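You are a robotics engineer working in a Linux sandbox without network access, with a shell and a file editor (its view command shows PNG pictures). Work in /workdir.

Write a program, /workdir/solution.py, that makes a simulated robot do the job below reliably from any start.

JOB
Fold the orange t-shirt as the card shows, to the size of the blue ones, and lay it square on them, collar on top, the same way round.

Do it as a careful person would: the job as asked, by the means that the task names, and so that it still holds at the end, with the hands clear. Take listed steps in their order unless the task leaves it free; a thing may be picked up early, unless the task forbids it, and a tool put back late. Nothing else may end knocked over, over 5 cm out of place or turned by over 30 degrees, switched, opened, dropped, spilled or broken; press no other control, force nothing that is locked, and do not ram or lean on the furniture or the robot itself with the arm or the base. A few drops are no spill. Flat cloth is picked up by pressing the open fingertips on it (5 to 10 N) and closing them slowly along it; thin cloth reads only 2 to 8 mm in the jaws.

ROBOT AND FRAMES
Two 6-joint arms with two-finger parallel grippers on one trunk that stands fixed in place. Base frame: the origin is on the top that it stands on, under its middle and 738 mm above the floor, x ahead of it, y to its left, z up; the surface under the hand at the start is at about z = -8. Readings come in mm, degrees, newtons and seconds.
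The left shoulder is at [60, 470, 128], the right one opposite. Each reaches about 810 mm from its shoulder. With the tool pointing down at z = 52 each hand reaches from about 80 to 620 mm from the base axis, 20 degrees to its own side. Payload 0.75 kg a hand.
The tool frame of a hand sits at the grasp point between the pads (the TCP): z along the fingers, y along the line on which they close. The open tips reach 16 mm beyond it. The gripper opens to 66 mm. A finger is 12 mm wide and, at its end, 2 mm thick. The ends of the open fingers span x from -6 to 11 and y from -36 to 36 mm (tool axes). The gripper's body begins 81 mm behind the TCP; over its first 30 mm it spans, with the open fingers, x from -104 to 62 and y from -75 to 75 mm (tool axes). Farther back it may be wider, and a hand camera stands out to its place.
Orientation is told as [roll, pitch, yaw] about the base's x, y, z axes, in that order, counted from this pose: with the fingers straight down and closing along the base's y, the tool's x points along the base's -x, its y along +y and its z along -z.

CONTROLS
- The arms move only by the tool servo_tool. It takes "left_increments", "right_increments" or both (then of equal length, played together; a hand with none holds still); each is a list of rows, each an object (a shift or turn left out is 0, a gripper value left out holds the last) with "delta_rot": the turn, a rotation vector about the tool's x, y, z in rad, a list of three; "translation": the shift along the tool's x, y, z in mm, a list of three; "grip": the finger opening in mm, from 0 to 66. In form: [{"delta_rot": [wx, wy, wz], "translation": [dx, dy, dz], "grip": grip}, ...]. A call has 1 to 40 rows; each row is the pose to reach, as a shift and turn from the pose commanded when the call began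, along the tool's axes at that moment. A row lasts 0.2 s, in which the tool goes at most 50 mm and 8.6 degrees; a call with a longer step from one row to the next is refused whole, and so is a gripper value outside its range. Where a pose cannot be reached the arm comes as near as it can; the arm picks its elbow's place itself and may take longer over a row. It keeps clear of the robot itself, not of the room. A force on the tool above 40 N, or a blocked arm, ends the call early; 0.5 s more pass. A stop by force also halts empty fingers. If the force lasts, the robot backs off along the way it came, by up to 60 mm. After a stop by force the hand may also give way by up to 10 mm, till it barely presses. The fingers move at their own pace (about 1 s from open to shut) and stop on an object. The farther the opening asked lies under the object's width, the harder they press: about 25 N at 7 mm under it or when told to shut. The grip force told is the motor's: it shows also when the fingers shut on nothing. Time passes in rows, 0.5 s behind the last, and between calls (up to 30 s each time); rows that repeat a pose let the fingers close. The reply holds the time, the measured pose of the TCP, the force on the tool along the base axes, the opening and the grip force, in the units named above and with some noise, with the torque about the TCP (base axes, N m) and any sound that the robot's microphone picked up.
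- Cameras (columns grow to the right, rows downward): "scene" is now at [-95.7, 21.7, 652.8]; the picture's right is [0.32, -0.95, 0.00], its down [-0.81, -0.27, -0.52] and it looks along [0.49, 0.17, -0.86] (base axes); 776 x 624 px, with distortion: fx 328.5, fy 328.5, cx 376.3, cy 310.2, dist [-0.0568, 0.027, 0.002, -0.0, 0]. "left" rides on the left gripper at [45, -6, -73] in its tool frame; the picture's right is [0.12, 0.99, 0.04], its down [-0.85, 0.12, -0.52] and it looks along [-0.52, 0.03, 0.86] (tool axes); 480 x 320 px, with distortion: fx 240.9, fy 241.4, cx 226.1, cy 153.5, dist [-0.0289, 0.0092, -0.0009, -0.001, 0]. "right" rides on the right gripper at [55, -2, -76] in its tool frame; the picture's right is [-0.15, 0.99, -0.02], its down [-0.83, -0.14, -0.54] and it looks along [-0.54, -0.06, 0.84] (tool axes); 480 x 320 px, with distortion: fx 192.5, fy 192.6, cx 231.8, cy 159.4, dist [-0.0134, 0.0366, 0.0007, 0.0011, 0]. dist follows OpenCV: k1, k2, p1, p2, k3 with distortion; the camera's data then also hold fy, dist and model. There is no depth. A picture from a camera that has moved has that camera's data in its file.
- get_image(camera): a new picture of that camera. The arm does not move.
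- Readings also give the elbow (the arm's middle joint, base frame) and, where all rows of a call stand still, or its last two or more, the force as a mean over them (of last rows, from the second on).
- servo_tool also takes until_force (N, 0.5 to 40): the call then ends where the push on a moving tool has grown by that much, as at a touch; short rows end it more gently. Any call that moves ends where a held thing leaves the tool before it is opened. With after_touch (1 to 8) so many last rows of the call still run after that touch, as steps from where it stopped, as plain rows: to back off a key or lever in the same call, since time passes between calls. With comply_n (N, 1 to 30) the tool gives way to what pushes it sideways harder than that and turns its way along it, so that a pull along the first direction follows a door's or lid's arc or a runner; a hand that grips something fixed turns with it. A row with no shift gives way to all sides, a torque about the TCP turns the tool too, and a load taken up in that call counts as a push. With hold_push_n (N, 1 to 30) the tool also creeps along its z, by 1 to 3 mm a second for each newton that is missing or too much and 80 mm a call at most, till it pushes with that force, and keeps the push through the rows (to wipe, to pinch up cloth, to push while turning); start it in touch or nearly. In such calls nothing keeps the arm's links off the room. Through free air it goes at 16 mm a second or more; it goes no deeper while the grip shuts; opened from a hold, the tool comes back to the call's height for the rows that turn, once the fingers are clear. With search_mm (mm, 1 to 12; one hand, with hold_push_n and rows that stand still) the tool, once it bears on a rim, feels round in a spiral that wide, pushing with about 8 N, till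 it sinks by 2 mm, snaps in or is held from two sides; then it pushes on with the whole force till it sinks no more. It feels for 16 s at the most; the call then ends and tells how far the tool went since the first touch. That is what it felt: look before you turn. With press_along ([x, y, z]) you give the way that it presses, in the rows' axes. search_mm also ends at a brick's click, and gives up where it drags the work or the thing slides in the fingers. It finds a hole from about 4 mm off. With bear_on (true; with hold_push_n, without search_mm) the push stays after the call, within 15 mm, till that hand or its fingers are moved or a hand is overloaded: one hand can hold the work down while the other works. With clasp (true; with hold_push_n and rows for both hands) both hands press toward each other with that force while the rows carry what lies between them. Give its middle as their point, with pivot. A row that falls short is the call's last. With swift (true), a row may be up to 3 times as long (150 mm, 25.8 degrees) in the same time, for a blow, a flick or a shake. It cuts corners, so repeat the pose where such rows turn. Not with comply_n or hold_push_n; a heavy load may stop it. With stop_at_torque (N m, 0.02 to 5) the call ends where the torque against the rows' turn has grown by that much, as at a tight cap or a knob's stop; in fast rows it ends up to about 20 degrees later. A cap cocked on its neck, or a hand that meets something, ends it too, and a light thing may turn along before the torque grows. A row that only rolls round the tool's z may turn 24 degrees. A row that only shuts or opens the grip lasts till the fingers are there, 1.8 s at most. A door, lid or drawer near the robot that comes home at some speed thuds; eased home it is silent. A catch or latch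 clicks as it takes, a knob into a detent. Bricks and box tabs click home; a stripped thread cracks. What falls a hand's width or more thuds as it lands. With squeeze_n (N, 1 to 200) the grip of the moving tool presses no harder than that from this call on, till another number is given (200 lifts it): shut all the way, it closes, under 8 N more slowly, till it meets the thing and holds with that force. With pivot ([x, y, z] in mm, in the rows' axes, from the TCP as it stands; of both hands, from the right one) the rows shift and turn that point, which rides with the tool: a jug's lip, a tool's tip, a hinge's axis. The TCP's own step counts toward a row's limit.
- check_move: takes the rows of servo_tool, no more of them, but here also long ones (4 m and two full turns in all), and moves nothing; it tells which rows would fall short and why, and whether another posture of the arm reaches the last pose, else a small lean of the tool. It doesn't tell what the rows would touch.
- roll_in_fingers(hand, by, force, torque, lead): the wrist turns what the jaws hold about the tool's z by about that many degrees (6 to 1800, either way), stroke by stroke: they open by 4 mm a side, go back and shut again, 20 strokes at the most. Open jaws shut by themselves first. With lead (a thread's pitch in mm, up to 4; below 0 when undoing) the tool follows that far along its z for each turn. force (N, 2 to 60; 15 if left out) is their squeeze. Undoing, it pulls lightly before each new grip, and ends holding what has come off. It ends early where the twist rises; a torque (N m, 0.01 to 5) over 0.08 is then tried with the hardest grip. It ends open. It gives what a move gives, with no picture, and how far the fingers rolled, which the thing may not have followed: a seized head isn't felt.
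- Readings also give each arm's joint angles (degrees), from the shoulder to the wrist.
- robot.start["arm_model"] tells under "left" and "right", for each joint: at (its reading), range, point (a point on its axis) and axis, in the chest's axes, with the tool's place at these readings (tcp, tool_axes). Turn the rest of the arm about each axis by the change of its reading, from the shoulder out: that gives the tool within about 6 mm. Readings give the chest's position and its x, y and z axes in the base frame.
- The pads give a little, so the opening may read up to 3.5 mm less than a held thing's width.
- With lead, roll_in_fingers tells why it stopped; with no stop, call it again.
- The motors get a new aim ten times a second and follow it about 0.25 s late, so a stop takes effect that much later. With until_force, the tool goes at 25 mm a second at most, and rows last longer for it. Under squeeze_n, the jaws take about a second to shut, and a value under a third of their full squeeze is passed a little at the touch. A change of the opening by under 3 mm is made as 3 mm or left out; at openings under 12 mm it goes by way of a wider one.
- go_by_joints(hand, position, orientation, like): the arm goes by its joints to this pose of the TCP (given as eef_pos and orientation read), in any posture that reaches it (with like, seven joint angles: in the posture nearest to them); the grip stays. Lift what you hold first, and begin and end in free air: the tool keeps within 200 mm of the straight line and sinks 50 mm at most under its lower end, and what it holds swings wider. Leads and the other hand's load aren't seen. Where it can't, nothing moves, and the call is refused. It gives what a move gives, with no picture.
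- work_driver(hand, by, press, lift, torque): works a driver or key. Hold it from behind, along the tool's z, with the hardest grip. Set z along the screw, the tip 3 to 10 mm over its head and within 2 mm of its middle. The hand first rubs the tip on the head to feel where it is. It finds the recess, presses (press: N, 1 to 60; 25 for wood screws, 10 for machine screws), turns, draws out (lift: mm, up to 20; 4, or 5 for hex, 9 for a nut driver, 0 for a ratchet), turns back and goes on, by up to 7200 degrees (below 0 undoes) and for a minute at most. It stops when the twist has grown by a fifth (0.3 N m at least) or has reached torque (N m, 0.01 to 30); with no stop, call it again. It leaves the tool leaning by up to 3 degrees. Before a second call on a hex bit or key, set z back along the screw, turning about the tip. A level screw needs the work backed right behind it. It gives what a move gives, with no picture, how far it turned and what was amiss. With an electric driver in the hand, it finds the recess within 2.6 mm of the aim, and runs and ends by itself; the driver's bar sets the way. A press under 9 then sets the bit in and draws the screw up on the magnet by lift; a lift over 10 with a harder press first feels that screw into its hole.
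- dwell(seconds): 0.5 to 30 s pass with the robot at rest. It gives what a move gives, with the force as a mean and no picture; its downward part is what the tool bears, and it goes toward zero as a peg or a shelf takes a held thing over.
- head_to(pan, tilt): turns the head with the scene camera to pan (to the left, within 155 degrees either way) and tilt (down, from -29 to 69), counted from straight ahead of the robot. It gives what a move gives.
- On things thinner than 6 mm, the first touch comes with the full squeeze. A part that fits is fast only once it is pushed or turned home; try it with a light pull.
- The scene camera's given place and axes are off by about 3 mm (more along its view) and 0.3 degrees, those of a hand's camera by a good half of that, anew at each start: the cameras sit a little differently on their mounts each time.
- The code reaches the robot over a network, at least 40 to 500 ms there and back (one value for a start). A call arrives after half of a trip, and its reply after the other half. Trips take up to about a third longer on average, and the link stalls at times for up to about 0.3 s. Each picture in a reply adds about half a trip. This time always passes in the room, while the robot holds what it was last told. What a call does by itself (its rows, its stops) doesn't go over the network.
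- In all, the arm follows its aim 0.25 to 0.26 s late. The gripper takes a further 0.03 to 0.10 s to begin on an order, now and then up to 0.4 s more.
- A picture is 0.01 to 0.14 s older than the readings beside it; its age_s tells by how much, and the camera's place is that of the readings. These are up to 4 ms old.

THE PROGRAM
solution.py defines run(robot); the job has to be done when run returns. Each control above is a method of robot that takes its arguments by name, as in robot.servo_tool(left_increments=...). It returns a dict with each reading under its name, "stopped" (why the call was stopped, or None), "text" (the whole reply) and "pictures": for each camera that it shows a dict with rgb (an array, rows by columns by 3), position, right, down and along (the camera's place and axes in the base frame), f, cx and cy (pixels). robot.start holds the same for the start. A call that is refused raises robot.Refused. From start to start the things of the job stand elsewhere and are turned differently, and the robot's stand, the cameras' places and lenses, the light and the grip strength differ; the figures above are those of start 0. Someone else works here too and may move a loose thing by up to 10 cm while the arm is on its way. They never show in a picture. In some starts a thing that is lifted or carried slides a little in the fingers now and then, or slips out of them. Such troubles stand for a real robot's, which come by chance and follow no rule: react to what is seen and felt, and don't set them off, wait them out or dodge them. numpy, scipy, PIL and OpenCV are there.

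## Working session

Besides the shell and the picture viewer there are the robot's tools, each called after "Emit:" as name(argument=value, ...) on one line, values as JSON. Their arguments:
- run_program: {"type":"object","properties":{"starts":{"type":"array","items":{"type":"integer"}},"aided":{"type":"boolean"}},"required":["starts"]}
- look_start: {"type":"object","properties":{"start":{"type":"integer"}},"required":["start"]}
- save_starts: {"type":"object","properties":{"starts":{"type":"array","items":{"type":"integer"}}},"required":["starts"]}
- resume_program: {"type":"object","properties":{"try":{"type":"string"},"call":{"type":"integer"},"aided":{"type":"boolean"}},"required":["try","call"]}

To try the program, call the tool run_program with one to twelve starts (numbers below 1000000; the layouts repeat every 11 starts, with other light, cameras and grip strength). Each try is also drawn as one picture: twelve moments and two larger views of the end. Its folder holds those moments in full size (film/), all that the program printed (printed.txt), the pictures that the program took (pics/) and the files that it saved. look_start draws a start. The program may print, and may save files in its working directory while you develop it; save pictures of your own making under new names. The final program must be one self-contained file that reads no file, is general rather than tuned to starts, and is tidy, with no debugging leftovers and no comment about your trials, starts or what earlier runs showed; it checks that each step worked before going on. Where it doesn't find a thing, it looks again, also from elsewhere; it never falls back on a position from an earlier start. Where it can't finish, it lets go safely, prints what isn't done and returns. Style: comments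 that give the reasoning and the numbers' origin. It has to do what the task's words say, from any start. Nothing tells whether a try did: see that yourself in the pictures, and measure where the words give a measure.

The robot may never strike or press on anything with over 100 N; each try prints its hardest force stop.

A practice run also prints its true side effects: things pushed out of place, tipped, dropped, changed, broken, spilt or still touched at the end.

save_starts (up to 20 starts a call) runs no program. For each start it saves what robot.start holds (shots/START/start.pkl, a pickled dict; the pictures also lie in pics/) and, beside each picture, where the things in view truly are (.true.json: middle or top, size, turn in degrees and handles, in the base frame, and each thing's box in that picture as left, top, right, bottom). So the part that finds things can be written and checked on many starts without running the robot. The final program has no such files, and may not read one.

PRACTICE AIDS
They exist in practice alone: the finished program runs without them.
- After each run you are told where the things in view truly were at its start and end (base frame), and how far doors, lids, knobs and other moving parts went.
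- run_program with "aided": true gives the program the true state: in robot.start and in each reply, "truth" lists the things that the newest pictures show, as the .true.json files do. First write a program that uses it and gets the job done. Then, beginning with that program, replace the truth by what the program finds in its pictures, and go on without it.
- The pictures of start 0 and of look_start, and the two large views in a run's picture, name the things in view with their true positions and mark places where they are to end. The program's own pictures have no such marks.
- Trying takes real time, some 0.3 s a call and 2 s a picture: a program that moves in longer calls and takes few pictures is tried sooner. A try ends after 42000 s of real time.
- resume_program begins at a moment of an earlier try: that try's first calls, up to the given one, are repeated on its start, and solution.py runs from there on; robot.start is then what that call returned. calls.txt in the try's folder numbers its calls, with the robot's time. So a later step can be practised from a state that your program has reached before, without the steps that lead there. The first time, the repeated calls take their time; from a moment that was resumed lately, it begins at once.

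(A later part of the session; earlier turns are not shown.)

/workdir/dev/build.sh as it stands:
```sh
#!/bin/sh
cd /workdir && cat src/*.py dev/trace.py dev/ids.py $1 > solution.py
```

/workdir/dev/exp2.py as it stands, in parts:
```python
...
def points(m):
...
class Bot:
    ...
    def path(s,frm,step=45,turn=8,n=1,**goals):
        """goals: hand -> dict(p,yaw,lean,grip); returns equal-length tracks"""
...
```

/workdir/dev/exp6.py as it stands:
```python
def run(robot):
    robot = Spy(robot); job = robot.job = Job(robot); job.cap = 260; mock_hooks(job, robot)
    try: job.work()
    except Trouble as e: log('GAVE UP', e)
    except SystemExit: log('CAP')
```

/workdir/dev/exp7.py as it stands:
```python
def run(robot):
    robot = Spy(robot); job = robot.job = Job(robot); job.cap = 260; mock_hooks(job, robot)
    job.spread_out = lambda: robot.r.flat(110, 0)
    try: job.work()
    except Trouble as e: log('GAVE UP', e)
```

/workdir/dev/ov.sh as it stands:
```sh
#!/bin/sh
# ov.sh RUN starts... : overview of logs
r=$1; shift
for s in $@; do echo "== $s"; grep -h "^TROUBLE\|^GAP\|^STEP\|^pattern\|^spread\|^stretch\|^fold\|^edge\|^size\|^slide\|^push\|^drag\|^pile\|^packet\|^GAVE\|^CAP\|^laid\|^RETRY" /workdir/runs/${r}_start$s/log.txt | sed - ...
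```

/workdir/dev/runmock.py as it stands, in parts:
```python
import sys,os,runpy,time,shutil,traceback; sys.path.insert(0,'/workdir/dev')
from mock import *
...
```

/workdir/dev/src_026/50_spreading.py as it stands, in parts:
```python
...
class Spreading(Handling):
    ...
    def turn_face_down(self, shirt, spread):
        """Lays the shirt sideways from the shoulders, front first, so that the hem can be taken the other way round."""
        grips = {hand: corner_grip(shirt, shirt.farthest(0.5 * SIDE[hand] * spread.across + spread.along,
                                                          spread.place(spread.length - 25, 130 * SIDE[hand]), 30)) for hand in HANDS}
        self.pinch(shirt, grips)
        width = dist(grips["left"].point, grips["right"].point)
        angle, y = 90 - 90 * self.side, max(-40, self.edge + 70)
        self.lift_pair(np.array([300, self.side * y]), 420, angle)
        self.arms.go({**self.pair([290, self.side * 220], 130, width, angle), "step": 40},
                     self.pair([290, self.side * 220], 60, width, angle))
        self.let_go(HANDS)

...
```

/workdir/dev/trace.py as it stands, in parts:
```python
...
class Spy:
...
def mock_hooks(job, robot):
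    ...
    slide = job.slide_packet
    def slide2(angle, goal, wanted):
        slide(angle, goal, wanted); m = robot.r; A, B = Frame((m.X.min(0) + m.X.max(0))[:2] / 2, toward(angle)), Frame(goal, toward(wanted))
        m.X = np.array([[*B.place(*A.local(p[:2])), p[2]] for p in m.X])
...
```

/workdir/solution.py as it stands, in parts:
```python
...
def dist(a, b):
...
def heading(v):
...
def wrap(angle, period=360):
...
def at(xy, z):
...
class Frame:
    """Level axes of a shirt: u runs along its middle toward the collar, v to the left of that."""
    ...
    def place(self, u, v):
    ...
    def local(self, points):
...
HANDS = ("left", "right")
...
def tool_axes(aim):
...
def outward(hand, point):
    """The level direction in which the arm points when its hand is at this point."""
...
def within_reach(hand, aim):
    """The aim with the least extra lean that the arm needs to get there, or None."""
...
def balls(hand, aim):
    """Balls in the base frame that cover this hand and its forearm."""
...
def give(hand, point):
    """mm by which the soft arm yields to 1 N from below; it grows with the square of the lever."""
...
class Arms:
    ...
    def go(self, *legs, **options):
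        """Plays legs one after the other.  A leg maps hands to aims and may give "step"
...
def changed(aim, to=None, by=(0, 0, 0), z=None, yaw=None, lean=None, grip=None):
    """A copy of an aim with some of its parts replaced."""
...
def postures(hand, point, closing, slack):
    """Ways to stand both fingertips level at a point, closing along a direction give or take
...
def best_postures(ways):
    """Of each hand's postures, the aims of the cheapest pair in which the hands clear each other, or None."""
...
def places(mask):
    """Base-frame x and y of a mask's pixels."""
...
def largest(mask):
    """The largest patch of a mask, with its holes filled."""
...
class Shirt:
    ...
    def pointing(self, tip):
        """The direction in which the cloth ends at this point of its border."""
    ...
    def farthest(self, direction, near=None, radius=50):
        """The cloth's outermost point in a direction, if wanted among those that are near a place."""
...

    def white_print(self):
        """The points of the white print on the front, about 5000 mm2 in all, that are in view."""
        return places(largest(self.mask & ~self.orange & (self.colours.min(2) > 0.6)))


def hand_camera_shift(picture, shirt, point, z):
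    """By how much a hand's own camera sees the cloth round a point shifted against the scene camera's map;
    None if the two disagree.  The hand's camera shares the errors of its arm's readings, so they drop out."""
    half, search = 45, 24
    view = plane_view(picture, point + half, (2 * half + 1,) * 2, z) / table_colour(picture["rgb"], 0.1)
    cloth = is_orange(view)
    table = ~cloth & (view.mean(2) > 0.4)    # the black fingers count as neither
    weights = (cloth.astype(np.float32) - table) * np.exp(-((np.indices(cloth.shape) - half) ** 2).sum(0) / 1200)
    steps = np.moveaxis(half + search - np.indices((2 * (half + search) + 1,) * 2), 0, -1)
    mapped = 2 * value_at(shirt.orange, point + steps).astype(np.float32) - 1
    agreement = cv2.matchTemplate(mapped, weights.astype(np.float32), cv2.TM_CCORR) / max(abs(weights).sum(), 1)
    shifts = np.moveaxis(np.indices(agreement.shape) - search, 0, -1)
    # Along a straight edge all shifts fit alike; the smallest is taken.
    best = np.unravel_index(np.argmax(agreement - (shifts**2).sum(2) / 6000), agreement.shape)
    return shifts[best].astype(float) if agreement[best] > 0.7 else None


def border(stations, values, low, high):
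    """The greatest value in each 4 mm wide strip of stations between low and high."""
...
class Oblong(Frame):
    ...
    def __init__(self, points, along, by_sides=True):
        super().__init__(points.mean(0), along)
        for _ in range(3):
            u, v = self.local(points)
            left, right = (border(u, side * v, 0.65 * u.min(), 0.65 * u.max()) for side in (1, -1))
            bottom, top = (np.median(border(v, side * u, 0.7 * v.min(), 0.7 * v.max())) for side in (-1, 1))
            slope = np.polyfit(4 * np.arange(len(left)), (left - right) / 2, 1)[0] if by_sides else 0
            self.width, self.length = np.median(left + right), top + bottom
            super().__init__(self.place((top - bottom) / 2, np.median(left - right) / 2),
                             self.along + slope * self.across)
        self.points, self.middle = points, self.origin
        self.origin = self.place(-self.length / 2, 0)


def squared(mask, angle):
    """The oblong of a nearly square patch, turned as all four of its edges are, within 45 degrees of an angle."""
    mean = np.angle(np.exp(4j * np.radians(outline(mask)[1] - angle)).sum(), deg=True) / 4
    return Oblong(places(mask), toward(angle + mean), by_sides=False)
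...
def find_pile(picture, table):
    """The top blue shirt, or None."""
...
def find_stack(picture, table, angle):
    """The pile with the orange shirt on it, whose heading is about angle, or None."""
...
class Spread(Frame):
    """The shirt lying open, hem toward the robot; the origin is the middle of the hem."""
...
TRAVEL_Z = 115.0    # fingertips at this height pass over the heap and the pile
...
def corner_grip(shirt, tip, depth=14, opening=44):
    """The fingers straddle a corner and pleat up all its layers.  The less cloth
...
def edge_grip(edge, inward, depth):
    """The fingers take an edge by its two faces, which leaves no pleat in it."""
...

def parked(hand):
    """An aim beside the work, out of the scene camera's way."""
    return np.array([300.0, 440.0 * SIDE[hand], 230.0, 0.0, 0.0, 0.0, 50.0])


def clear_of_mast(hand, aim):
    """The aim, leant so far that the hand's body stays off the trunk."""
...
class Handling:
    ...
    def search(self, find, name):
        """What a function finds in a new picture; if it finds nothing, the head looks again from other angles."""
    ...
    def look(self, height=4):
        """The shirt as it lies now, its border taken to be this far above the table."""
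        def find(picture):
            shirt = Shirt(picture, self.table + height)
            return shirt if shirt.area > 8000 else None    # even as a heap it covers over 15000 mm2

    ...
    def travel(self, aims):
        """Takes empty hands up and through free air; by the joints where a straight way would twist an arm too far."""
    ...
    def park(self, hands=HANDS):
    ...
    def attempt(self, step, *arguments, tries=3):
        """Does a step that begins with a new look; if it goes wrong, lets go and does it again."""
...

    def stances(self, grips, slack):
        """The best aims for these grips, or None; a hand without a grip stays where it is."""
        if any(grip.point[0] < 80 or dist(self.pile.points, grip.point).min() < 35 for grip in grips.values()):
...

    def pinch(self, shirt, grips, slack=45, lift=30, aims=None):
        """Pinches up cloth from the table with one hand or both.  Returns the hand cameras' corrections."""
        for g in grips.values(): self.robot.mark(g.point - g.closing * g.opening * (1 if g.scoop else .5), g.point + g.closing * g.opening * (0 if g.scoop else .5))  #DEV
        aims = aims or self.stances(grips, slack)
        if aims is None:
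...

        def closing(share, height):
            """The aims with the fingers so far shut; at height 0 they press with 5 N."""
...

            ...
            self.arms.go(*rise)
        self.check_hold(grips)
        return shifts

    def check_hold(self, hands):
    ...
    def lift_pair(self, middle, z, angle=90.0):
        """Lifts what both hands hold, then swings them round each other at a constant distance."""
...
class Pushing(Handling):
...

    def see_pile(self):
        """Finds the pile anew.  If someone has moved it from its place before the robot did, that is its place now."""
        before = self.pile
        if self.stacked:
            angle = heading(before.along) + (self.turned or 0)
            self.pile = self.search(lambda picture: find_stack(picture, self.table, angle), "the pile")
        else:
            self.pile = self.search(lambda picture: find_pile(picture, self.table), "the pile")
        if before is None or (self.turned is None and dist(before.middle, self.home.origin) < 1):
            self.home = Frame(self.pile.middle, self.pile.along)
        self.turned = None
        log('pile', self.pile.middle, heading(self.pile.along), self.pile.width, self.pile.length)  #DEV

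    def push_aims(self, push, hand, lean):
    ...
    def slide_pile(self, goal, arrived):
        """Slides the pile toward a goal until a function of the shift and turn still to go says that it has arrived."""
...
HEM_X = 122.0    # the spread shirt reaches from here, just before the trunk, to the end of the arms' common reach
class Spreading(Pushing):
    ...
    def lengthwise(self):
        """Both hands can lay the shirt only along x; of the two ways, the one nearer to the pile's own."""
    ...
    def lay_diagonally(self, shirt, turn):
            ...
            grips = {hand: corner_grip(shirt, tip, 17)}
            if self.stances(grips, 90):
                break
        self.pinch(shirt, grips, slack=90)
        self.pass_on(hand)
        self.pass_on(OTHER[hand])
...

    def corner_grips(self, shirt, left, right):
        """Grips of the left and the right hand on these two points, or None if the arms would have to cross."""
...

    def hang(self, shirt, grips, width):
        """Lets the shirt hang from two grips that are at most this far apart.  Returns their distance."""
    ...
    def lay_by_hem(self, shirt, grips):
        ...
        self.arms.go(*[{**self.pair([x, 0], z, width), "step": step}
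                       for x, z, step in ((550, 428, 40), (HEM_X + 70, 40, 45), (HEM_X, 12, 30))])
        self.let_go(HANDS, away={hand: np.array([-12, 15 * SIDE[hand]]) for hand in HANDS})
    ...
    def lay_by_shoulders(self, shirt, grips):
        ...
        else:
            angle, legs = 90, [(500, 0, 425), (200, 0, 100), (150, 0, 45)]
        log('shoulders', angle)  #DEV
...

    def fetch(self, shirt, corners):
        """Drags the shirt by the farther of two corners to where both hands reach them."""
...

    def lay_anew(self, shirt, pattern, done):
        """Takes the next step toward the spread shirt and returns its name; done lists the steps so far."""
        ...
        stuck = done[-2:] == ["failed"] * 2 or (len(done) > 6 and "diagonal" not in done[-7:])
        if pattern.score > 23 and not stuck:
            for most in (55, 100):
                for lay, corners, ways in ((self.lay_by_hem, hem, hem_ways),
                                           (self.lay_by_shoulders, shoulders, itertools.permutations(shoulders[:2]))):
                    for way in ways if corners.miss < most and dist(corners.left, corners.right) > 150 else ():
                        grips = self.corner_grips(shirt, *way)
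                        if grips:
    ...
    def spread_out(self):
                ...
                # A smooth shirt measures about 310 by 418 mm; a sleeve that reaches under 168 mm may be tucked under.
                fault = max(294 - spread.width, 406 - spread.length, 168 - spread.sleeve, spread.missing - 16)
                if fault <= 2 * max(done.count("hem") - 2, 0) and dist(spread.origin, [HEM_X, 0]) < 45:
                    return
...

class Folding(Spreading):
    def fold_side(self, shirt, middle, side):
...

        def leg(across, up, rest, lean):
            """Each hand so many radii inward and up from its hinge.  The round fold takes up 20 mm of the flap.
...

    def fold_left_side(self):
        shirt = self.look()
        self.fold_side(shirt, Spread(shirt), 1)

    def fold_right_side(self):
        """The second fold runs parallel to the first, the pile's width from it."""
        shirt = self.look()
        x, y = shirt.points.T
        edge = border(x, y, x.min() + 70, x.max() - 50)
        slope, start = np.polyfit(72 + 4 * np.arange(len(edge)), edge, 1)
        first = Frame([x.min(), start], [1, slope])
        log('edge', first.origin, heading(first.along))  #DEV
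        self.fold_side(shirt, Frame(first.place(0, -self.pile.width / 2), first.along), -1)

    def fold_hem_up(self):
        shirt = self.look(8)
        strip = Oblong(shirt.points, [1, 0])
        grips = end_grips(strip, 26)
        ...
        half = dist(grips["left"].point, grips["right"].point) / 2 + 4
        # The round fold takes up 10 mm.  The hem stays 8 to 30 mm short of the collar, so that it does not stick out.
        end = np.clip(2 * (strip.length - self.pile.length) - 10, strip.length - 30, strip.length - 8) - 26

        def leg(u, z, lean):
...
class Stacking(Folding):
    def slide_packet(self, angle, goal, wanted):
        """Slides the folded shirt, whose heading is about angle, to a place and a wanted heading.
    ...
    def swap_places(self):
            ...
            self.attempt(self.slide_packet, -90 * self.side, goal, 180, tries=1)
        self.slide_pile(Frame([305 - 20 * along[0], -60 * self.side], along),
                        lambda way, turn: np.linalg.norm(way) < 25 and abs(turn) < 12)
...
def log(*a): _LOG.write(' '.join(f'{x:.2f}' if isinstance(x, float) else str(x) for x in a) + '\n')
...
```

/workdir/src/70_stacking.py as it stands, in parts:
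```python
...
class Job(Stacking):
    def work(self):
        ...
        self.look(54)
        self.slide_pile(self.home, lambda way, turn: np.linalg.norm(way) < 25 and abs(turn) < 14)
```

```bash
cd /workdir && cat > dev/ed.py <<'EOF'
import glob
def f(n): return glob.glob(f'/workdir/src/{n}_*.py')[0]
def rep(n,old,new):
    s=open(f(n)).read(); assert s.count(old)==1,(s.count(old),old); open(f(n),'w').write(s.replace(old,new))
def between(n,a,b,new):
    s=open(f(n)).read(); assert s.count(a)==1,(s.count(a),a); i=s.index(a); j=s.index(b,i) if b else len(s); open(f(n),'w').write(s[:i]+new+s[j:])
EOF
python3 - <<'EOF'
import sys; sys.path.insert(0,'/workdir/dev')
from ed import *
between(30,'    def white_print(self):','\n\ndef hand_camera_shift','''    def white_print(self):
        """The points of the white print on the front, about 5000 mm2 in all, that are in view.
        It is measured against the cloth round it, since both may hang in the shade."""
        red, green, blue = np.moveaxis(self.colours, -1, 0)
        cloth = np.median(self.colours[self.mask][::7], 0)
        return places(largest(self.mask & (blue > 2.2 * cloth[2]) & (green > 1.1 * cloth[1]) & (blue > 0.5 * red)))
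''')
between(40,'        def closing(share, height):','        self.check_hold(grips)','''        eased = {hand: 0.0 for hand in grips}

        def closing(share, height):
            """The aims with the fingers so far shut; at height 0 they press with 5 N."""
            legs = {}
            for hand, aim in starts.items():
                aim = changed(aim, grip=(1 - share) * aim[6])
                shift = at(shifts[hand] + share * sweeps[hand], height + eased[hand] + lowest_corner(aim) - 5 * give(hand, aim))
                legs[hand] = clear_of_mast(hand, changed(aim, by=shift))
            return legs

        while True:
            rise = [closing(1, 0), closing(1, 1.5), closing(1, 3), {**closing(1, lift), "rows": 2}]
            try:
                # At their full squeeze the closing fingers jolt the arm into a stop on force.
                self.arms.go({**closing(0, 1.5), "rows": 3}, closing(0.2, 0), closing(0.5, -1), closing(0.8, -1), *rise, squeeze_n=20)
            except Slip:    # also told when a pleat collapses between the fingers
                self.arms.go(*rise)
            except Trouble as stop:
                pressed = [hand for hand in grips if f"({hand} hand): the force" in str(stop) and eased[hand] < 6]
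                if not pressed:
                    raise
                log('TROUBLE eased', pressed)  #DEV
                eased[pressed[0]] += 3
                continue
            break
''')
rep(40,'''def parked(hand):''','''def lowest_corner(aim):
    """How far a corner of the tilted fingertips lies below the point between them; the pads give a little."""
    x, y, _ = tool_axes(aim)[2]
    return 0.8 * max(6 * x, -11 * x) + aim[6] / 2 * max(abs(y) - np.sin(np.radians(5)), 0)


def parked(hand):''')
# pile size from the first sight
between(45,'    def see_pile(self):','        if before is None or','''    def see_pile(self):
        """Finds the pile anew.  If someone has moved it from its place before the robot did, that is its place now."""
        before = self.pile
        if self.stacked:
            angle = heading(before.along) + (self.turned or 0)
            self.pile = self.search(lambda picture: find_stack(picture, self.table, angle), "the pile")
        else:
            self.pile = self.search(lambda picture: find_pile(picture, self.table), "the pile")
        log('pile', self.pile.middle, heading(self.pile.along), self.pile.width, self.pile.length)  #DEV
        if before is not None:    # its size is best seen before it is touched
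            self.pile.resize(before.length, before.width)
''')
rep(45,'''        self.turned = None
        log('pile', self.pile.middle, heading(self.pile.along), self.pile.width, self.pile.length)  #DEV
''','''        self.turned = None
''')
rep(30,'''        self.points, self.middle = points, self.origin
        self.origin = self.place(-self.length / 2, 0)
''','''        self.points, self.middle = points, self.origin
        self.resize(top + bottom, np.median(left + right))

    def resize(self, length, width):
        self.length, self.width = length, width
        self.origin = self.middle - length / 2 * self.along
''')
rep(30,'''            self.width, self.length = np.median(left + right), top + bottom
''','')
# spreading
between(50,'    def corner_grips(self','    def hang(self','''    def two_grips(self, shirt, left, right, on_shoulders):
        """Grips of the left and the right hand on these two points, or None if the arms would have to cross."""
        grips = {hand: edge_grip(point, -shirt.pointing(point), 20) if on_shoulders else corner_grip(shirt, point, 13, 40)
                 for hand, point in zip(HANDS, (left, right))}
        return grips if abs(wrap(heading(left - right) - 90)) < 140 and self.stances(grips) else None

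''')
rep(50,'''        self.pinch(shirt, grips, slack=90)
        self.lift_pair(np.array([340, 0]), 445)''','''        self.pinch(shirt, grips)
        self.lift_pair(np.array([340, 0]), 455)''')
rep(50,'((550, 428, 40), (HEM_X + 70, 40, 45), (HEM_X, 12, 30))','((480, 465, 45), (565, 465, 28), (555, 420, 30), (HEM_X + 70, 45, 45), (HEM_X, 12, 30))')
rep(50,'''            if self.stances(grips, 90):
                break
        self.pinch(shirt, grips, slack=90)''','''            if self.stances(grips):
                break
        self.pinch(shirt, grips)''')
between(50,'    def fetch(self','    def lay_anew','')
rep(50,'if pattern.score > 23 and not stuck:','if pattern.score > 22 and shirt.area > 70000 and not stuck:')
rep(50,'''(self.lay_by_shoulders, shoulders, itertools.permutations(shoulders[:2]))):''','''(self.lay_by_shoulders, shoulders, [sorted(shoulders[:2], key=lambda point: -point[1])])):''')
rep(50,'grips = self.corner_grips(shirt, *way)','grips = self.two_grips(shirt, *way, corners is shoulders)')
rep(50,'[(500, 0, 425), (200, 0, 100), (150, 0, 45)]','[(520, 0, 445), (200, 0, 100), (140, 0, 45)]')
rep(50,'''and dist(spread.origin, [HEM_X, 0]) < 45:''','''and dist(spread.origin, [HEM_X + 25, 0]) < 50:''')
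rep(50,'406 - spread.length','408 - spread.length')
between(40,'    def stances(self, grips, slack):','    def pinch(','''    def stances(self, grips):
        """The best aims for these grips, or None; a hand without a grip stays where it is."""
        if any(grip.point[0] < 80 or dist(self.pile.points, grip.point).min() < 35 for grip in grips.values()):
            return None
        # A corner can be pleated up from any direction; a scoop has to cross its edge.
        return best_postures([postures(hand, at(grips[hand].point, self.floor[hand]), grips[hand].closing, 45 if grips[hand].scoop else 90)
                              if hand in grips else [(0, None, balls(hand, within_reach(hand, self.arms.aim[hand])))]
                              for hand in HANDS])

''')
rep(40,'def pinch(self, shirt, grips, slack=45, lift=30, aims=None):','def pinch(self, shirt, grips, lift=30, aims=None):')
rep(40,'self.stances(grips, slack)','self.stances(grips)')
# folding
between(60,'class Folding(Spreading):','        def leg(across','''def right_seam(shirt):
    """The line of the right side's edge, between the hem and the sleeve."""
    x, y = shirt.points.T
    edge = -border(x, -y, x.min() + 40, x.min() + 220)
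    slope, start = np.polyfit(42 + 4 * np.arange(len(edge)), edge, 1)
    return Frame([x.min(), start], [1, slope])


class Folding(Spreading):
    midline = None    # two points of the shirt's middle line, counted from its right seam

    def half_widths(self):
        """How far from the middle the sides are folded, at the sleeve and at the hem.  The hem ends
        up hidden and tends to spring open, so it is folded a little narrower."""
        return self.pile.width / 2 - np.array([2.0, 9.0])

    def fold_side(self, shirt, middle, side, half_widths):
        """Folds one side in by its sleeve and its corner of the hem; the edge stays taut between the hands."""
        inward = -side * middle.across
        corner = shirt.farthest(-inward - middle.along)
        # Held further out than 190 mm, the limp sleeve would not take the shoulder along.
        u, v = middle.local(shirt.points)
        sleeve = shirt.points[np.argmax(np.where(side * v < 190, 0.6 * u + side * v, 0))]
        sleeve_hand, hem_hand = HANDS[::side]
        grips = {sleeve_hand: edge_grip(sleeve, -shirt.pointing(sleeve), 22), hem_hand: corner_grip(shirt, corner, 11, 34)}
        shifts = self.pinch(shirt, grips, lift=14)
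        radii = {hand: side * middle.local(grips[hand].point)[1] - half for hand, half in zip(grips, half_widths)}
        hinges = {hand: grip.point + shifts[hand] + radii[hand] * inward for hand, grip in grips.items()}
        log('fold', *radii.values())  #DEV

''')
between(60,'    def fold_left_side(self):','    def fold_hem_up','''    def fold_left_side(self):
        shirt = self.look()
        spread = Spread(shirt)
        self.midline = [right_seam(shirt).local(spread.place(u, 0)) for u in (0, spread.length)]
        self.fold_side(shirt, spread, 1, self.half_widths())

    def fold_right_side(self):
        """What the first fold has missed is shared between the width and the collar's place in the middle."""
        shirt = self.look()
        hem, neck = (right_seam(shirt).place(*point) for point in self.midline)
        middle = Frame(hem, neck - hem)
        # The round fold lies about 5 mm inside its hinge.
        reached = 5 + np.array([np.quantile(border(*middle.local(shirt.points), *stretch), 0.4) for stretch in ((240, 360), (30, 110))])
        log('edge', hem, heading(middle.along), reached)  #DEV
        self.fold_side(shirt, middle, -1, self.half_widths() + np.clip(self.half_widths() - reached, -20, 20) / 2)

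''')
rep(60,'''        # The round fold takes up 10 mm.  The hem stays 8 to 30 mm short of the collar, so that it does not stick out.
        end = np.clip(2 * (strip.length - self.pile.length) - 10, strip.length - 30, strip.length - 8) - 26
''','''        end = strip.length - 14    # so much of the hem stands out of the fingers
''')
# stacking
between(70,'    def slide_packet(self','        self.slide_pile(Frame([305','''    def slide_packet(self, goal, wanted):
        """Slides the folded shirt aside and turns it to a heading.  The two fingertips
        pin all its layers together in its middle, so that it keeps its shape."""
        hand = HANDS[self.side < 0]
        packet = squared(self.look(14).mask, 0)
        turn = wrap(wanted - heading(packet.along) - 90 * self.side) + 90 * self.side
        log('slide', packet.middle, heading(packet.along), packet.width, packet.length, '->', goal, wanted)  #DEV
        arm = heading(outward(hand, (packet.middle + goal) / 2))
        yaw = arm + wrap(heading(packet.along) + turn / 2 - arm, 90) - turn / 2
        aims = [np.array([*(packet.middle + share * (goal - packet.middle)), self.floor[hand] + 7, yaw + share * turn, 0, 0, 66])
                for share in np.linspace(0, 1, 7)]
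        self.travel({hand: changed(aims[0], z=TRAVEL_Z)})
        self.arms.go(*[{hand: aim, "step": 30} for aim in aims], {hand: changed(aims[-1], z=80)})
        self.park([hand])

    def swap_places(self):
        """Slides the packet aside and the pile into the middle.  Turning the packet over will swap its ends,
        so it is left pointing against the pile."""
        along = self.lengthwise()
        self.attempt(self.slide_packet, np.array([280, 190 * self.side]), heading(-along), tries=1)
''')
EOF
grep -n "slack" src/*.py; sh dev/build.sh dev/exp7.py; timeout 550 python3 dev/runmock.py down 0,2,7 > /tmp/m0.txt 2>&1; cat /tmp/m0.txt; sh dev/ov.sh mock 0 2 7;  sh dev/build.sh dev/exp6.py; sed -i 's/shirt.area > 8000/shirt.area > 300/' solution.py; (timeout 500 python3 dev/runmock.py heap 0 > /tmp/m0.txt 2>&1 & timeout 500 python3 dev/runmock.py heap 6 > /tmp/m6.txt 2>&1; wait); cat /tmp/m0.txt /tmp/m6.txt; sh dev/ov.sh mock 0 6
```

```text
src/20_arms.py:210:def postures(hand, point, closing, slack):
src/20_arms.py:212:    slack degrees, as (cost, aim, balls), the best first.  Only a lean about the closing line
src/20_arms.py:215:    for off, flip in itertools.product(np.arange(-slack, slack + 1, 15), (90, -90)):
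Traceback (most recent call last):
  File "/workdir/dev/runmock.py", line 7, in <module>
    try: runpy.run_path('/workdir/solution.py')['run'](m)
         ~~~~~~~~~~~~~~~~~~~~~~~~~~~~~~~~~~~~~~~~~~~~~^^^
  File "/workdir/solution.py", line 1438, in run
    try: job.work()
         ~~~~~~~~^^
  File "/workdir/solution.py", line 1359, in work
    self.swap_places()
    ~~~~~~~~~~~~~~~~^^
  File "/workdir/solution.py", line 1316, in swap_places
    self.attempt(self.slide_packet, np.array([280, 190 * self.side]), heading(-along), tries=1)
    ~~~~~~~~~~~~^^^^^^^^^^^^^^^^^^^^^^^^^^^^^^^^^^^^^^^^^^^^^^^^^^^^^^^^^^^^^^^^^^^^^^^^^^^^^^^
  File "/workdir/solution.py", line 703, in attempt
    return step(*arguments)
TypeError: mock_hooks.<locals>.slide2() missing 1 required positional argument: 'wanted'
Traceback (most recent call last):
  File "/workdir/dev/runmock.py", line 7, in <module>
    try: runpy.run_path('/workdir/solution.py')['run'](m)
         ~~~~~~~~~~~~~~~~~~~~~~~~~~~~~~~~~~~~~~~~~~~~~^^^
  File "/workdir/solution.py", line 1438, in run
    try: job.work()
         ~~~~~~~~^^
  File "/workdir/solution.py", line 1359, in work
    self.swap_places()
    ~~~~~~~~~~~~~~~~^^
  File "/workdir/solution.py", line 1316, in swap_places
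    self.attempt(self.slide_packet, np.array([280, 190 * self.side]), heading(-along), tries=1)
    ~~~~~~~~~~~~^^^^^^^^^^^^^^^^^^^^^^^^^^^^^^^^^^^^^^^^^^^^^^^^^^^^^^^^^^^^^^^^^^^^^^^^^^^^^^^
  File "/workdir/solution.py", line 703, in attempt
    return step(*arguments)
TypeError: mock_hooks.<locals>.slide2() missing 1 required positional argument: 'wanted'
Traceback (most recent call last):
  File "/workdir/dev/runmock.py", line 7, in <module>
    try: runpy.run_path('/workdir/solution.py')['run'](m)
         ~~~~~~~~~~~~~~~~~~~~~~~~~~~~~~~~~~~~~~~~~~~~~^^^
  File "/workdir/solution.py", line 1438, in run
    try: job.work()
         ~~~~~~~~^^
  File "/workdir/solution.py", line 1359, in work
    self.swap_places()
    ~~~~~~~~~~~~~~~~^^
  File "/workdir/solution.py", line 1316, in swap_places
    self.attempt(self.slide_packet, np.array([280, 190 * self.side]), heading(-along), tries=1)
    ~~~~~~~~~~~~^^^^^^^^^^^^^^^^^^^^^^^^^^^^^^^^^^^^^^^^^^^^^^^^^^^^^^^^^^^^^^^^^^^^^^^^^^^^^^^
  File "/workdir/solution.py", line 703, in attempt
    return step(*arguments)
TypeError: mock_hooks.<locals>.slide2() missing 1 required positional argument: 'wanted'
start 0 robot s 71 busy 13 real 3
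start 2 robot s 70 busy 13 real 3
start 7 robot s 59 busy 13 real 3
== 0
pile [224 -186] 2 175 212;pile [224 -186] 2 175 212;drag right [95 -198] -2;pile [318 -384] -1 179 215
fold 91 62;edge [109 -0] -0 [88 94];fold 93 69;size [319 1] -0 w 180 l 422 beyond 5 fill 0;size [421 0] 0 w 168 l 210 beyond 12 fill 1;
== 2
pile [293 303] -162 176 229;pile [293 303] -162 176 229;drag left [26 81] -17;pile [319 384] 178 180 227
fold 90 62;edge [109 0] -0 [89 92];fold 93 68;size [318 0] -0 w 183 l 422 beyond 6 fill 0;size [421 -1] -0 w 165 l 209 beyond 11 fill 1;
== 7
pile [309 -433] 26 185 211;pile [309 -433] 26 185 211
fold 86 57;edge [109 0] -0 [95 101];fold 88 65;size [318 0] -1 w 191 l 422 beyond 6 fill 0;size [421 -1] 0 w 181 l 208 beyond 6 fill 0;
Traceback (most recent call last):
  File "/workdir/dev/runmock.py", line 7, in <module>
    try: runpy.run_path('/workdir/solution.py')['run'](m)
         ~~~~~~~~~~~~~~~~~~~~~~~~~~~~~~~~~~~~~~~~~~~~~^^^
  File "/workdir/solution.py", line 1437, in run
    try: job.work()
         ~~~~~~~~^^
  File "/workdir/solution.py", line 1359, in work
    self.swap_places()
    ~~~~~~~~~~~~~~~~^^
  File "/workdir/solution.py", line 1316, in swap_places
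    self.attempt(self.slide_packet, np.array([280, 190 * self.side]), heading(-along), tries=1)
    ~~~~~~~~~~~~^^^^^^^^^^^^^^^^^^^^^^^^^^^^^^^^^^^^^^^^^^^^^^^^^^^^^^^^^^^^^^^^^^^^^^^^^^^^^^^
  File "/workdir/solution.py", line 703, in attempt
    return step(*arguments)
TypeError: mock_hooks.<locals>.slide2() missing 1 required positional argument: 'wanted'
start 0 robot s 241 busy 110 real 17
start 6 robot s 277 busy 165 real 23
== 0
pile [224 -186] 2 175 212;pile [224 -186] 2 175 212;drag right [95 -198] -2;pile [318 -384] -1 179 215
pat 6148 2 -100 hem 221 sh 284;STEP heap
pat 3911 0 -15 hem 226 sh 320;GAP -6 145;stretch 480 462;STEP diagonal
pat 87570 65 40 hem 223 sh 0 up True;stretch 275 245;STEP sideways
pat 99973 62 90 hem 14 sh 55;stretch 298 277;STEP hem
pat 124885 77 0 hem 16 sh 1;spread [126 7] -4 w 309 l 407 sl 166 miss 10;stretch 298 273;STEP hem
pat 119735 79 0 hem 18 sh 7;stretch 298 258;STEP hem
pat 110415 57 5 hem 33 sh 2;stretch 275 245;STEP shoulders
pat 103927 64 180 hem 11 sh 42 up True;stretch 298 293;STEP hem
pat 130361 76 0 hem 9 sh 0;spread [109 8] -2 w 300 l 432 sl 169 miss 10
fold 83 57;edge [107 9 ] -2 [107 94];fold 73 70;size [317 12] -3 w 175 l 421 beyond 8 fill 0;size [420 7] -3 w 176 l 207 beyond 7 fill 0;
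== 6
pile [291 386 ] -178 178 226;pile [291 386 ] -178 178 226
pat 4853 1 -175 hem 235 sh 303;STEP heap
pat 3971 1 -110 hem 218 sh 326;stretch 480 446;STEP diagonal
pat 68138 30 40 hem 252 sh 17;stretch 480 437;STEP diagonal
pat 85233 39 45 hem 192 sh 42;stretch 234 199;STEP shoulders
pat 91382 38 -175 hem 72 sh 36 up True;stretch 262 212;STEP shoulders
pat 84892 37 -170 hem 61 sh 93 up True;stretch 298 256;STEP hem
pat 111786 62 0 hem 56 sh 5;stretch 275 245;STEP shoulders
pat 93025 44 180 hem 25 sh 37 up True;stretch 298 262;STEP hem
pat 117926 58 0 hem 26 sh 0;stretch 286 247;STEP hem
pat 109605 52 0 hem 42 sh 2;stretch 285 239;STEP hem
pat 104262 43 5 hem 42 sh 22;stretch 480 462;STEP diagonal
pat 89101 55 -40 hem 219 sh 2;CAP;
```

```bash
cd /workdir && python3 - <<'EOF'
import sys; sys.path.insert(0,'/workdir/dev')
from ed import *
rep(70,'wrap(heading(packet.along) + turn / 2 - arm, 90)','wrap(heading(packet.across) + turn / 2 - arm, 180)')
rep(70,'lambda way, turn: np.linalg.norm(way) < 25 and abs(turn) < 14)','lambda way, turn: np.linalg.norm(way) < 22 and abs(turn) < 14)')
s=open('dev/trace.py').read()
s=s.replace('def slide2(angle, goal, wanted):','def slide2(goal, wanted, angle=0):').replace('slide(angle, goal, wanted)','slide(goal, wanted)')
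open('dev/trace.py','w').write(s)
EOF
sh dev/build.sh dev/exp7.py; timeout 550 python3 dev/runmock.py down 0,2,7 > /tmp/m0.txt 2>&1; cat /tmp/m0.txt; sh dev/ov.sh mock 0 2 7 | grep slide;  sed -i 's/job.cap = 260/job.cap = 220/' dev/exp6.py; sh dev/build.sh dev/exp6.py
```

```text
start 0 robot s 126 busy 22 real 6
start 2 robot s 133 busy 22 real 7
start 7 robot s 128 busy 22 real 7
slide [421 0] 0 168 210 -> [280 190] -180;pile [318 -384] -1 179 215;drag right [-33 324] 1;pile [285 -60] 0 176 213;packet [271 189] 179 169 206;pile [270 -57] 0 182 179;push left 270 [33 87] -> [222 -189] 0;pile [240 -190] -0 183 213;
slide [421 -1] -0 165 209 -> [280 -190] -0;pile [319 384] 178 180 227;drag left [5 -324] 1;pile [325 60] -179 176 228;packet [272 -189] -0 165 207;pile [319 59] 179 182 211;push right 270 [-21 88 ] -> [272 254] 179;pile [272 254] -177 180 206;push left 270 [12 88 ] -> [287 301] -161;pile [286 306] -163 180 210;
slide [421 -1] 0 181 208 -> [280 190] -180;pile [309 -433] 26 185 211;drag right [-24 373] -26;pile [285 -63 ] 0 176 213;packet [277 187] -179 177 208;pile [270 -57] 2 182 181;push left 270 [17 92] -> [252 -287 ] 16;pile [267 -280] 15 188 212;push right 270 [-6 92] -> [320 -426] 24;pile [318 -425] 25 192 210;
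```

Emit:
run_program(starts=[0,1,2,3,4,5,6,7,8,9,10,13], aided=true)

```text
start 0: the program ran to its end; ended at 298 s after 170 calls; force stops 0; side effects: none; picture: runs/041_start0/film.png
truly, at the start (base frame, mm): orange t-shirt middle [190.0, 219.0, 20.0], its own corners (two of the hem, then the upper outer ends) [[198.0, 168.0, -7.0], [168.0, 226.0, -7.0], [128.0, 282.0, -7.0], [256.0, 182.0, -7.0]], the middle of its top edge [175.0, 274.0, 13.0], 20% lying open; folded blue t-shirt middle [224.0, -185.0, 21.0]; folded blue t-shirt middle [230.0, -190.0, 1.0]; clothes peg box middle [790.0, -413.0, 42.0], turned -90.0 degrees
truly, at the end (base frame, mm): orange t-shirt middle [209.0, -201.0, 42.0], its own corners (two of the hem, then the upper outer ends) [[290.0, -134.0, 39.0], [249.0, -245.0, 29.0], [261.0, -295.0, 31.0], [258.0, -117.0, 37.0]], the middle of its top edge [340.0, -181.0, 21.0], 28% lying open; folded blue t-shirt middle [229.0, -201.0, 16.0]; folded blue t-shirt middle [234.0, -205.0, -1.0]

start 1: the program ran to its end; ended at 318 s after 160 calls; force stops 0; side effects: none; picture: runs/041_start1/film.png
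truly, at the start (base frame, mm): orange t-shirt middle [172.0, 118.0, 26.0], its own corners (two of the hem, then the upper outer ends) [[178.0, 66.0, -1.0], [150.0, 126.0, -2.0], [113.0, 183.0, -2.0], [237.0, 78.0, -2.0]], the middle of its top edge [159.0, 173.0, 19.0], 20% lying open; folded blue t-shirt middle [262.0, -213.0, 27.0]; folded blue t-shirt middle [269.0, -219.0, 7.0]; clothes peg box middle [763.0, -483.0, 47.0], turned -94.0 degrees
truly, at the end (base frame, mm): orange t-shirt middle [262.0, -228.0, 47.0], its own corners (two of the hem, then the upper outer ends) [[345.0, -146.0, 41.0], [318.0, -289.0, 44.0], [308.0, -320.0, 46.0], [310.0, -161.0, 50.0]], the middle of its top edge [397.0, -223.0, 40.0], 27% lying open; folded blue t-shirt middle [288.0, -220.0, 23.0]; folded blue t-shirt middle [294.0, -223.0, 6.0]

start 2: the program ran to its end; ended at 243 s after 137 calls; force stops 2, the hardest at 54 N; side effects: none; picture: runs/041_start2/film.png
truly, at the start (base frame, mm): orange t-shirt middle [322.0, -84.0, 22.0], its own corners (two of the hem, then the upper outer ends) [[342.0, -37.0, -5.0], [336.0, -102.0, -6.0], [341.0, -170.0, -6.0], [286.0, -18.0, -6.0]], the middle of its top edge [306.0, -139.0, 15.0], 20% lying open; folded blue t-shirt middle [297.0, 303.0, 23.0]; folded blue t-shirt middle [289.0, 306.0, 3.0]
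truly, at the end (base frame, mm): orange t-shirt middle [321.0, 316.0, 41.0], its own corners (two of the hem, then the upper outer ends) [[283.0, 184.0, 20.0], [244.0, 348.0, 34.0], [253.0, 354.0, 48.0], [310.0, 232.0, 39.0]], the middle of its top edge [194.0, 291.0, 34.0], 28% lying open; folded blue t-shirt middle [285.0, 288.0, 18.0]; folded blue t-shirt middle [275.0, 289.0, 1.0]

start 3: the program ran to its end; ended at 221 s after 107 calls; force stops 0; side effects: cp pile was pushed out of place; picture: runs/041_start3/film.png
truly, at the start (base frame, mm): orange t-shirt middle [327.0, -115.0, 22.0], its own corners (two of the hem, then the upper outer ends) [[343.0, -65.0, -5.0], [344.0, -131.0, -6.0], [356.0, -198.0, -6.0], [284.0, -52.0, -6.0]], the middle of its top edge [318.0, -171.0, 15.0], 20% lying open; folded blue t-shirt middle [337.0, 285.0, 23.0]; folded blue t-shirt middle [329.0, 287.0, 3.0]
truly, at the end (base frame, mm): orange t-shirt middle [265.0, -14.0, -1.0], its own corners (two of the hem, then the upper outer ends) [[423.0, -136.0, -5.0], [477.0, 115.0, -5.0], [166.0, 165.0, -6.0], [221.0, -153.0, 17.0]], the middle of its top edge [60.0, -12.0, -3.0], 86% lying open; folded blue t-shirt middle [308.0, 370.0, 21.0]; folded blue t-shirt middle [302.0, 372.0, 2.0]

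start 4: the program ran to its end; ended at 221 s after 114 calls; force stops 1, the hardest at 40 N; side effects: cp pile was pushed out of place; picture: runs/041_start4/film.png
truly, at the start (base frame, mm): orange t-shirt middle [270.0, 207.0, 26.0], its own corners (two of the hem, then the upper outer ends) [[267.0, 156.0, -1.0], [251.0, 219.0, -2.0], [224.0, 282.0, -2.0], [327.0, 157.0, -2.0]], the middle of its top edge [267.0, 264.0, 19.0], 20% lying open; clothes peg box middle [752.0, -453.0, 47.0], turned -96.0 degrees; folded blue t-shirt middle [133.0, -166.0, 27.0]; folded blue t-shirt middle [140.0, -170.0, 7.0]
truly, at the end (base frame, mm): orange t-shirt middle [307.0, -37.0, 5.0], its own corners (two of the hem, then the upper outer ends) [[118.0, -153.0, -1.0], [124.0, 136.0, 0.0], [420.0, 132.0, -2.0], [372.0, -166.0, -2.0]], the middle of its top edge [500.0, -77.0, -1.0], 80% lying open; folded blue t-shirt middle [316.0, -375.0, 25.0]; folded blue t-shirt middle [319.0, -376.0, 6.0]

start 5: the program ran to its end; ended at 268 s after 150 calls; force stops 0; side effects: none; picture: runs/041_start5/film.png
truly, at the start (base frame, mm): orange t-shirt middle [314.0, -116.0, 19.0], its own corners (two of the hem, then the upper outer ends) [[317.0, -65.0, -8.0], [334.0, -128.0, -9.0], [362.0, -190.0, -8.0], [257.0, -67.0, -8.0]], the middle of its top edge [318.0, -173.0, 12.0], 21% lying open; folded blue t-shirt middle [357.0, 276.0, 20.0]; folded blue t-shirt middle [356.0, 284.0, 0.0]
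truly, at the end (base frame, mm): orange t-shirt middle [392.0, 250.0, 33.0], its own corners (two of the hem, then the upper outer ends) [[304.0, 210.0, 12.0], [393.0, 373.0, 17.0], [398.0, 333.0, 33.0], [338.0, 219.0, 39.0]], the middle of its top edge [302.0, 352.0, 33.0], 30% lying open; folded blue t-shirt middle [348.0, 282.0, 16.0]; folded blue t-shirt middle [348.0, 288.0, -1.0]

start 6: the program ran to its end; ended at 260 s after 139 calls; force stops 0; side effects: none; picture: runs/041_start6/film.png
truly, at the start (base frame, mm): orange t-shirt middle [270.0, 3.0, 24.0], its own corners (two of the hem, then the upper outer ends) [[277.0, 54.0, -3.0], [289.0, -11.0, -4.0], [312.0, -75.0, -3.0], [217.0, 57.0, -3.0]], the middle of its top edge [270.0, -54.0, 17.0], 20% lying open; folded blue t-shirt middle [293.0, 385.0, 25.0]; folded blue t-shirt middle [287.0, 390.0, 5.0]
truly, at the end (base frame, mm): orange t-shirt middle [337.0, 389.0, 46.0], its own corners (two of the hem, then the upper outer ends) [[240.0, 349.0, 33.0], [266.0, 439.0, 44.0], [330.0, 481.0, 42.0], [306.0, 312.0, 34.0]], the middle of its top edge [207.0, 393.0, 38.0], 26% lying open; folded blue t-shirt middle [291.0, 382.0, 22.0]; folded blue t-shirt middle [284.0, 389.0, 4.0]

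start 7: the program ran to its end; ended at 267 s after 131 calls; force stops 0; side effects: none; picture: runs/041_start7/film.png
truly, at the start (base frame, mm): orange t-shirt middle [252.0, 54.0, 23.0], its own corners (two of the hem, then the upper outer ends) [[249.0, 2.0, -5.0], [232.0, 66.0, -5.0], [205.0, 128.0, -5.0], [309.0, 4.0, -5.0]], the middle of its top edge [248.0, 111.0, 16.0], 20% lying open; folding card middle [693.0, -21.0, 127.0], turned -84.0 degrees; folded blue t-shirt middle [310.0, -434.0, 24.0]; folded blue t-shirt middle [318.0, -436.0, 4.0]
truly, at the end (base frame, mm): orange t-shirt middle [335.0, 7.0, 5.0], its own corners (two of the hem, then the upper outer ends) [[102.0, -31.0, 21.0], [137.0, 16.0, 11.0], [460.0, 76.0, 13.0], [440.0, -41.0, 12.0]], the middle of its top edge [536.0, -6.0, -4.0], 47% lying open; folded blue t-shirt middle [310.0, -434.0, 24.0]; folded blue t-shirt middle [318.0, -436.0, 4.0]; flower pot middle [636.0, 605.0, 40.0], turned -32.0 degrees

start 8: the program ran to its end; ended at 222 s after 123 calls; force stops 1, the hardest at 42 N; side effects: cp pile was pushed out of place; picture: runs/041_start8/film.png
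truly, at the start (base frame, mm): orange t-shirt middle [264.0, 207.0, 28.0], its own corners (two of the hem, then the upper outer ends) [[238.0, 163.0, 0.0], [252.0, 227.0, 0.0], [256.0, 295.0, 0.0], [292.0, 137.0, 0.0]], the middle of its top edge [286.0, 260.0, 21.0], 20% lying open; clothes peg box middle [742.0, -438.0, 49.0], turned -97.0 degrees; folded blue t-shirt middle [187.0, -200.0, 29.0]; folded blue t-shirt middle [191.0, -207.0, 9.0]; folding card middle [674.0, 180.0, 132.0], turned -88.0 degrees
truly, at the end (base frame, mm): orange t-shirt middle [397.0, 25.0, 13.0], its own corners (two of the hem, then the upper outer ends) [[482.0, 10.0, 9.0], [457.0, 67.0, 20.0], [429.0, 110.0, 14.0], [436.0, 27.0, 4.0]], the middle of its top edge [528.0, 15.0, 1.0], 30% lying open; folded blue t-shirt middle [314.0, -379.0, 27.0]; folded blue t-shirt middle [317.0, -381.0, 8.0]

start 9: the program ran to its end; ended at 246 s after 105 calls; force stops 1, the hardest at 40 N; side effects: cp pile was pushed out of place; picture: runs/041_start9/film.png
truly, at the start (base frame, mm): orange t-shirt middle [308.0, -261.0, 26.0], its own corners (two of the hem, then the upper outer ends) [[343.0, -224.0, -2.0], [316.0, -283.0, -2.0], [296.0, -349.0, -2.0], [296.0, -186.0, -2.0]], the middle of its top edge [274.0, -307.0, 19.0], 20% lying open; folded blue t-shirt middle [266.0, 215.0, 27.0]; folded blue t-shirt middle [258.0, 213.0, 7.0]
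truly, at the end (base frame, mm): orange t-shirt middle [319.0, 10.0, 2.0], its own corners (two of the hem, then the upper outer ends) [[135.0, -130.0, 1.0], [117.0, 113.0, -1.0], [397.0, 154.0, -2.0], [404.0, -132.0, -2.0]], the middle of its top edge [512.0, 29.0, -1.0], 86% lying open; folded blue t-shirt middle [313.0, 374.0, 25.0]; folded blue t-shirt middle [305.0, 377.0, 6.0]

start 10: the program ran to its end; ended at 319 s after 169 calls; force stops 0; side effects: none; picture: runs/041_start10/film.png
truly, at the start (base frame, mm): orange t-shirt middle [298.0, -19.0, 26.0], its own corners (two of the hem, then the upper outer ends) [[311.0, 31.0, -1.0], [315.0, -34.0, -2.0], [330.0, -101.0, -2.0], [252.0, 41.0, -2.0]], the middle of its top edge [291.0, -75.0, 19.0], 20% lying open; folded blue t-shirt middle [422.0, 362.0, 27.0]; folded blue t-shirt middle [413.0, 362.0, 7.0]
truly, at the end (base frame, mm): orange t-shirt middle [438.0, 356.0, 48.0], its own corners (two of the hem, then the upper outer ends) [[415.0, 254.0, 36.0], [365.0, 351.0, 41.0], [337.0, 405.0, 39.0], [445.0, 275.0, 46.0]], the middle of its top edge [343.0, 279.0, 27.0], 27% lying open; folded blue t-shirt middle [431.0, 343.0, 23.0]; folded blue t-shirt middle [422.0, 347.0, 6.0]

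start 13: the program ran to its end; ended at 355 s after 159 calls; force stops 5, the hardest at 62 N; side effects: cp pile was pushed out of place; picture: runs/041_start13/film.png
truly, at the start (base frame, mm): orange t-shirt middle [322.0, -84.0, 22.0], its own corners (two of the hem, then the upper outer ends) [[342.0, -37.0, -5.0], [336.0, -102.0, -6.0], [341.0, -170.0, -6.0], [286.0, -18.0, -6.0]], the middle of its top edge [306.0, -139.0, 15.0], 20% lying open; folded blue t-shirt middle [297.0, 303.0, 23.0]; folded blue t-shirt middle [289.0, 306.0, 3.0]
truly, at the end (base frame, mm): orange t-shirt middle [281.0, -179.0, 6.0], its own corners (two of the hem, then the upper outer ends) [[360.0, -233.0, 15.0], [361.0, -157.0, 7.0], [332.0, -113.0, 13.0], [325.0, -265.0, 1.0]], the middle of its top edge [401.0, -170.0, -5.0], 26% lying open; folded blue t-shirt middle [329.0, 74.0, 20.0]; folded blue t-shirt middle [321.0, 80.0, 2.0]
```

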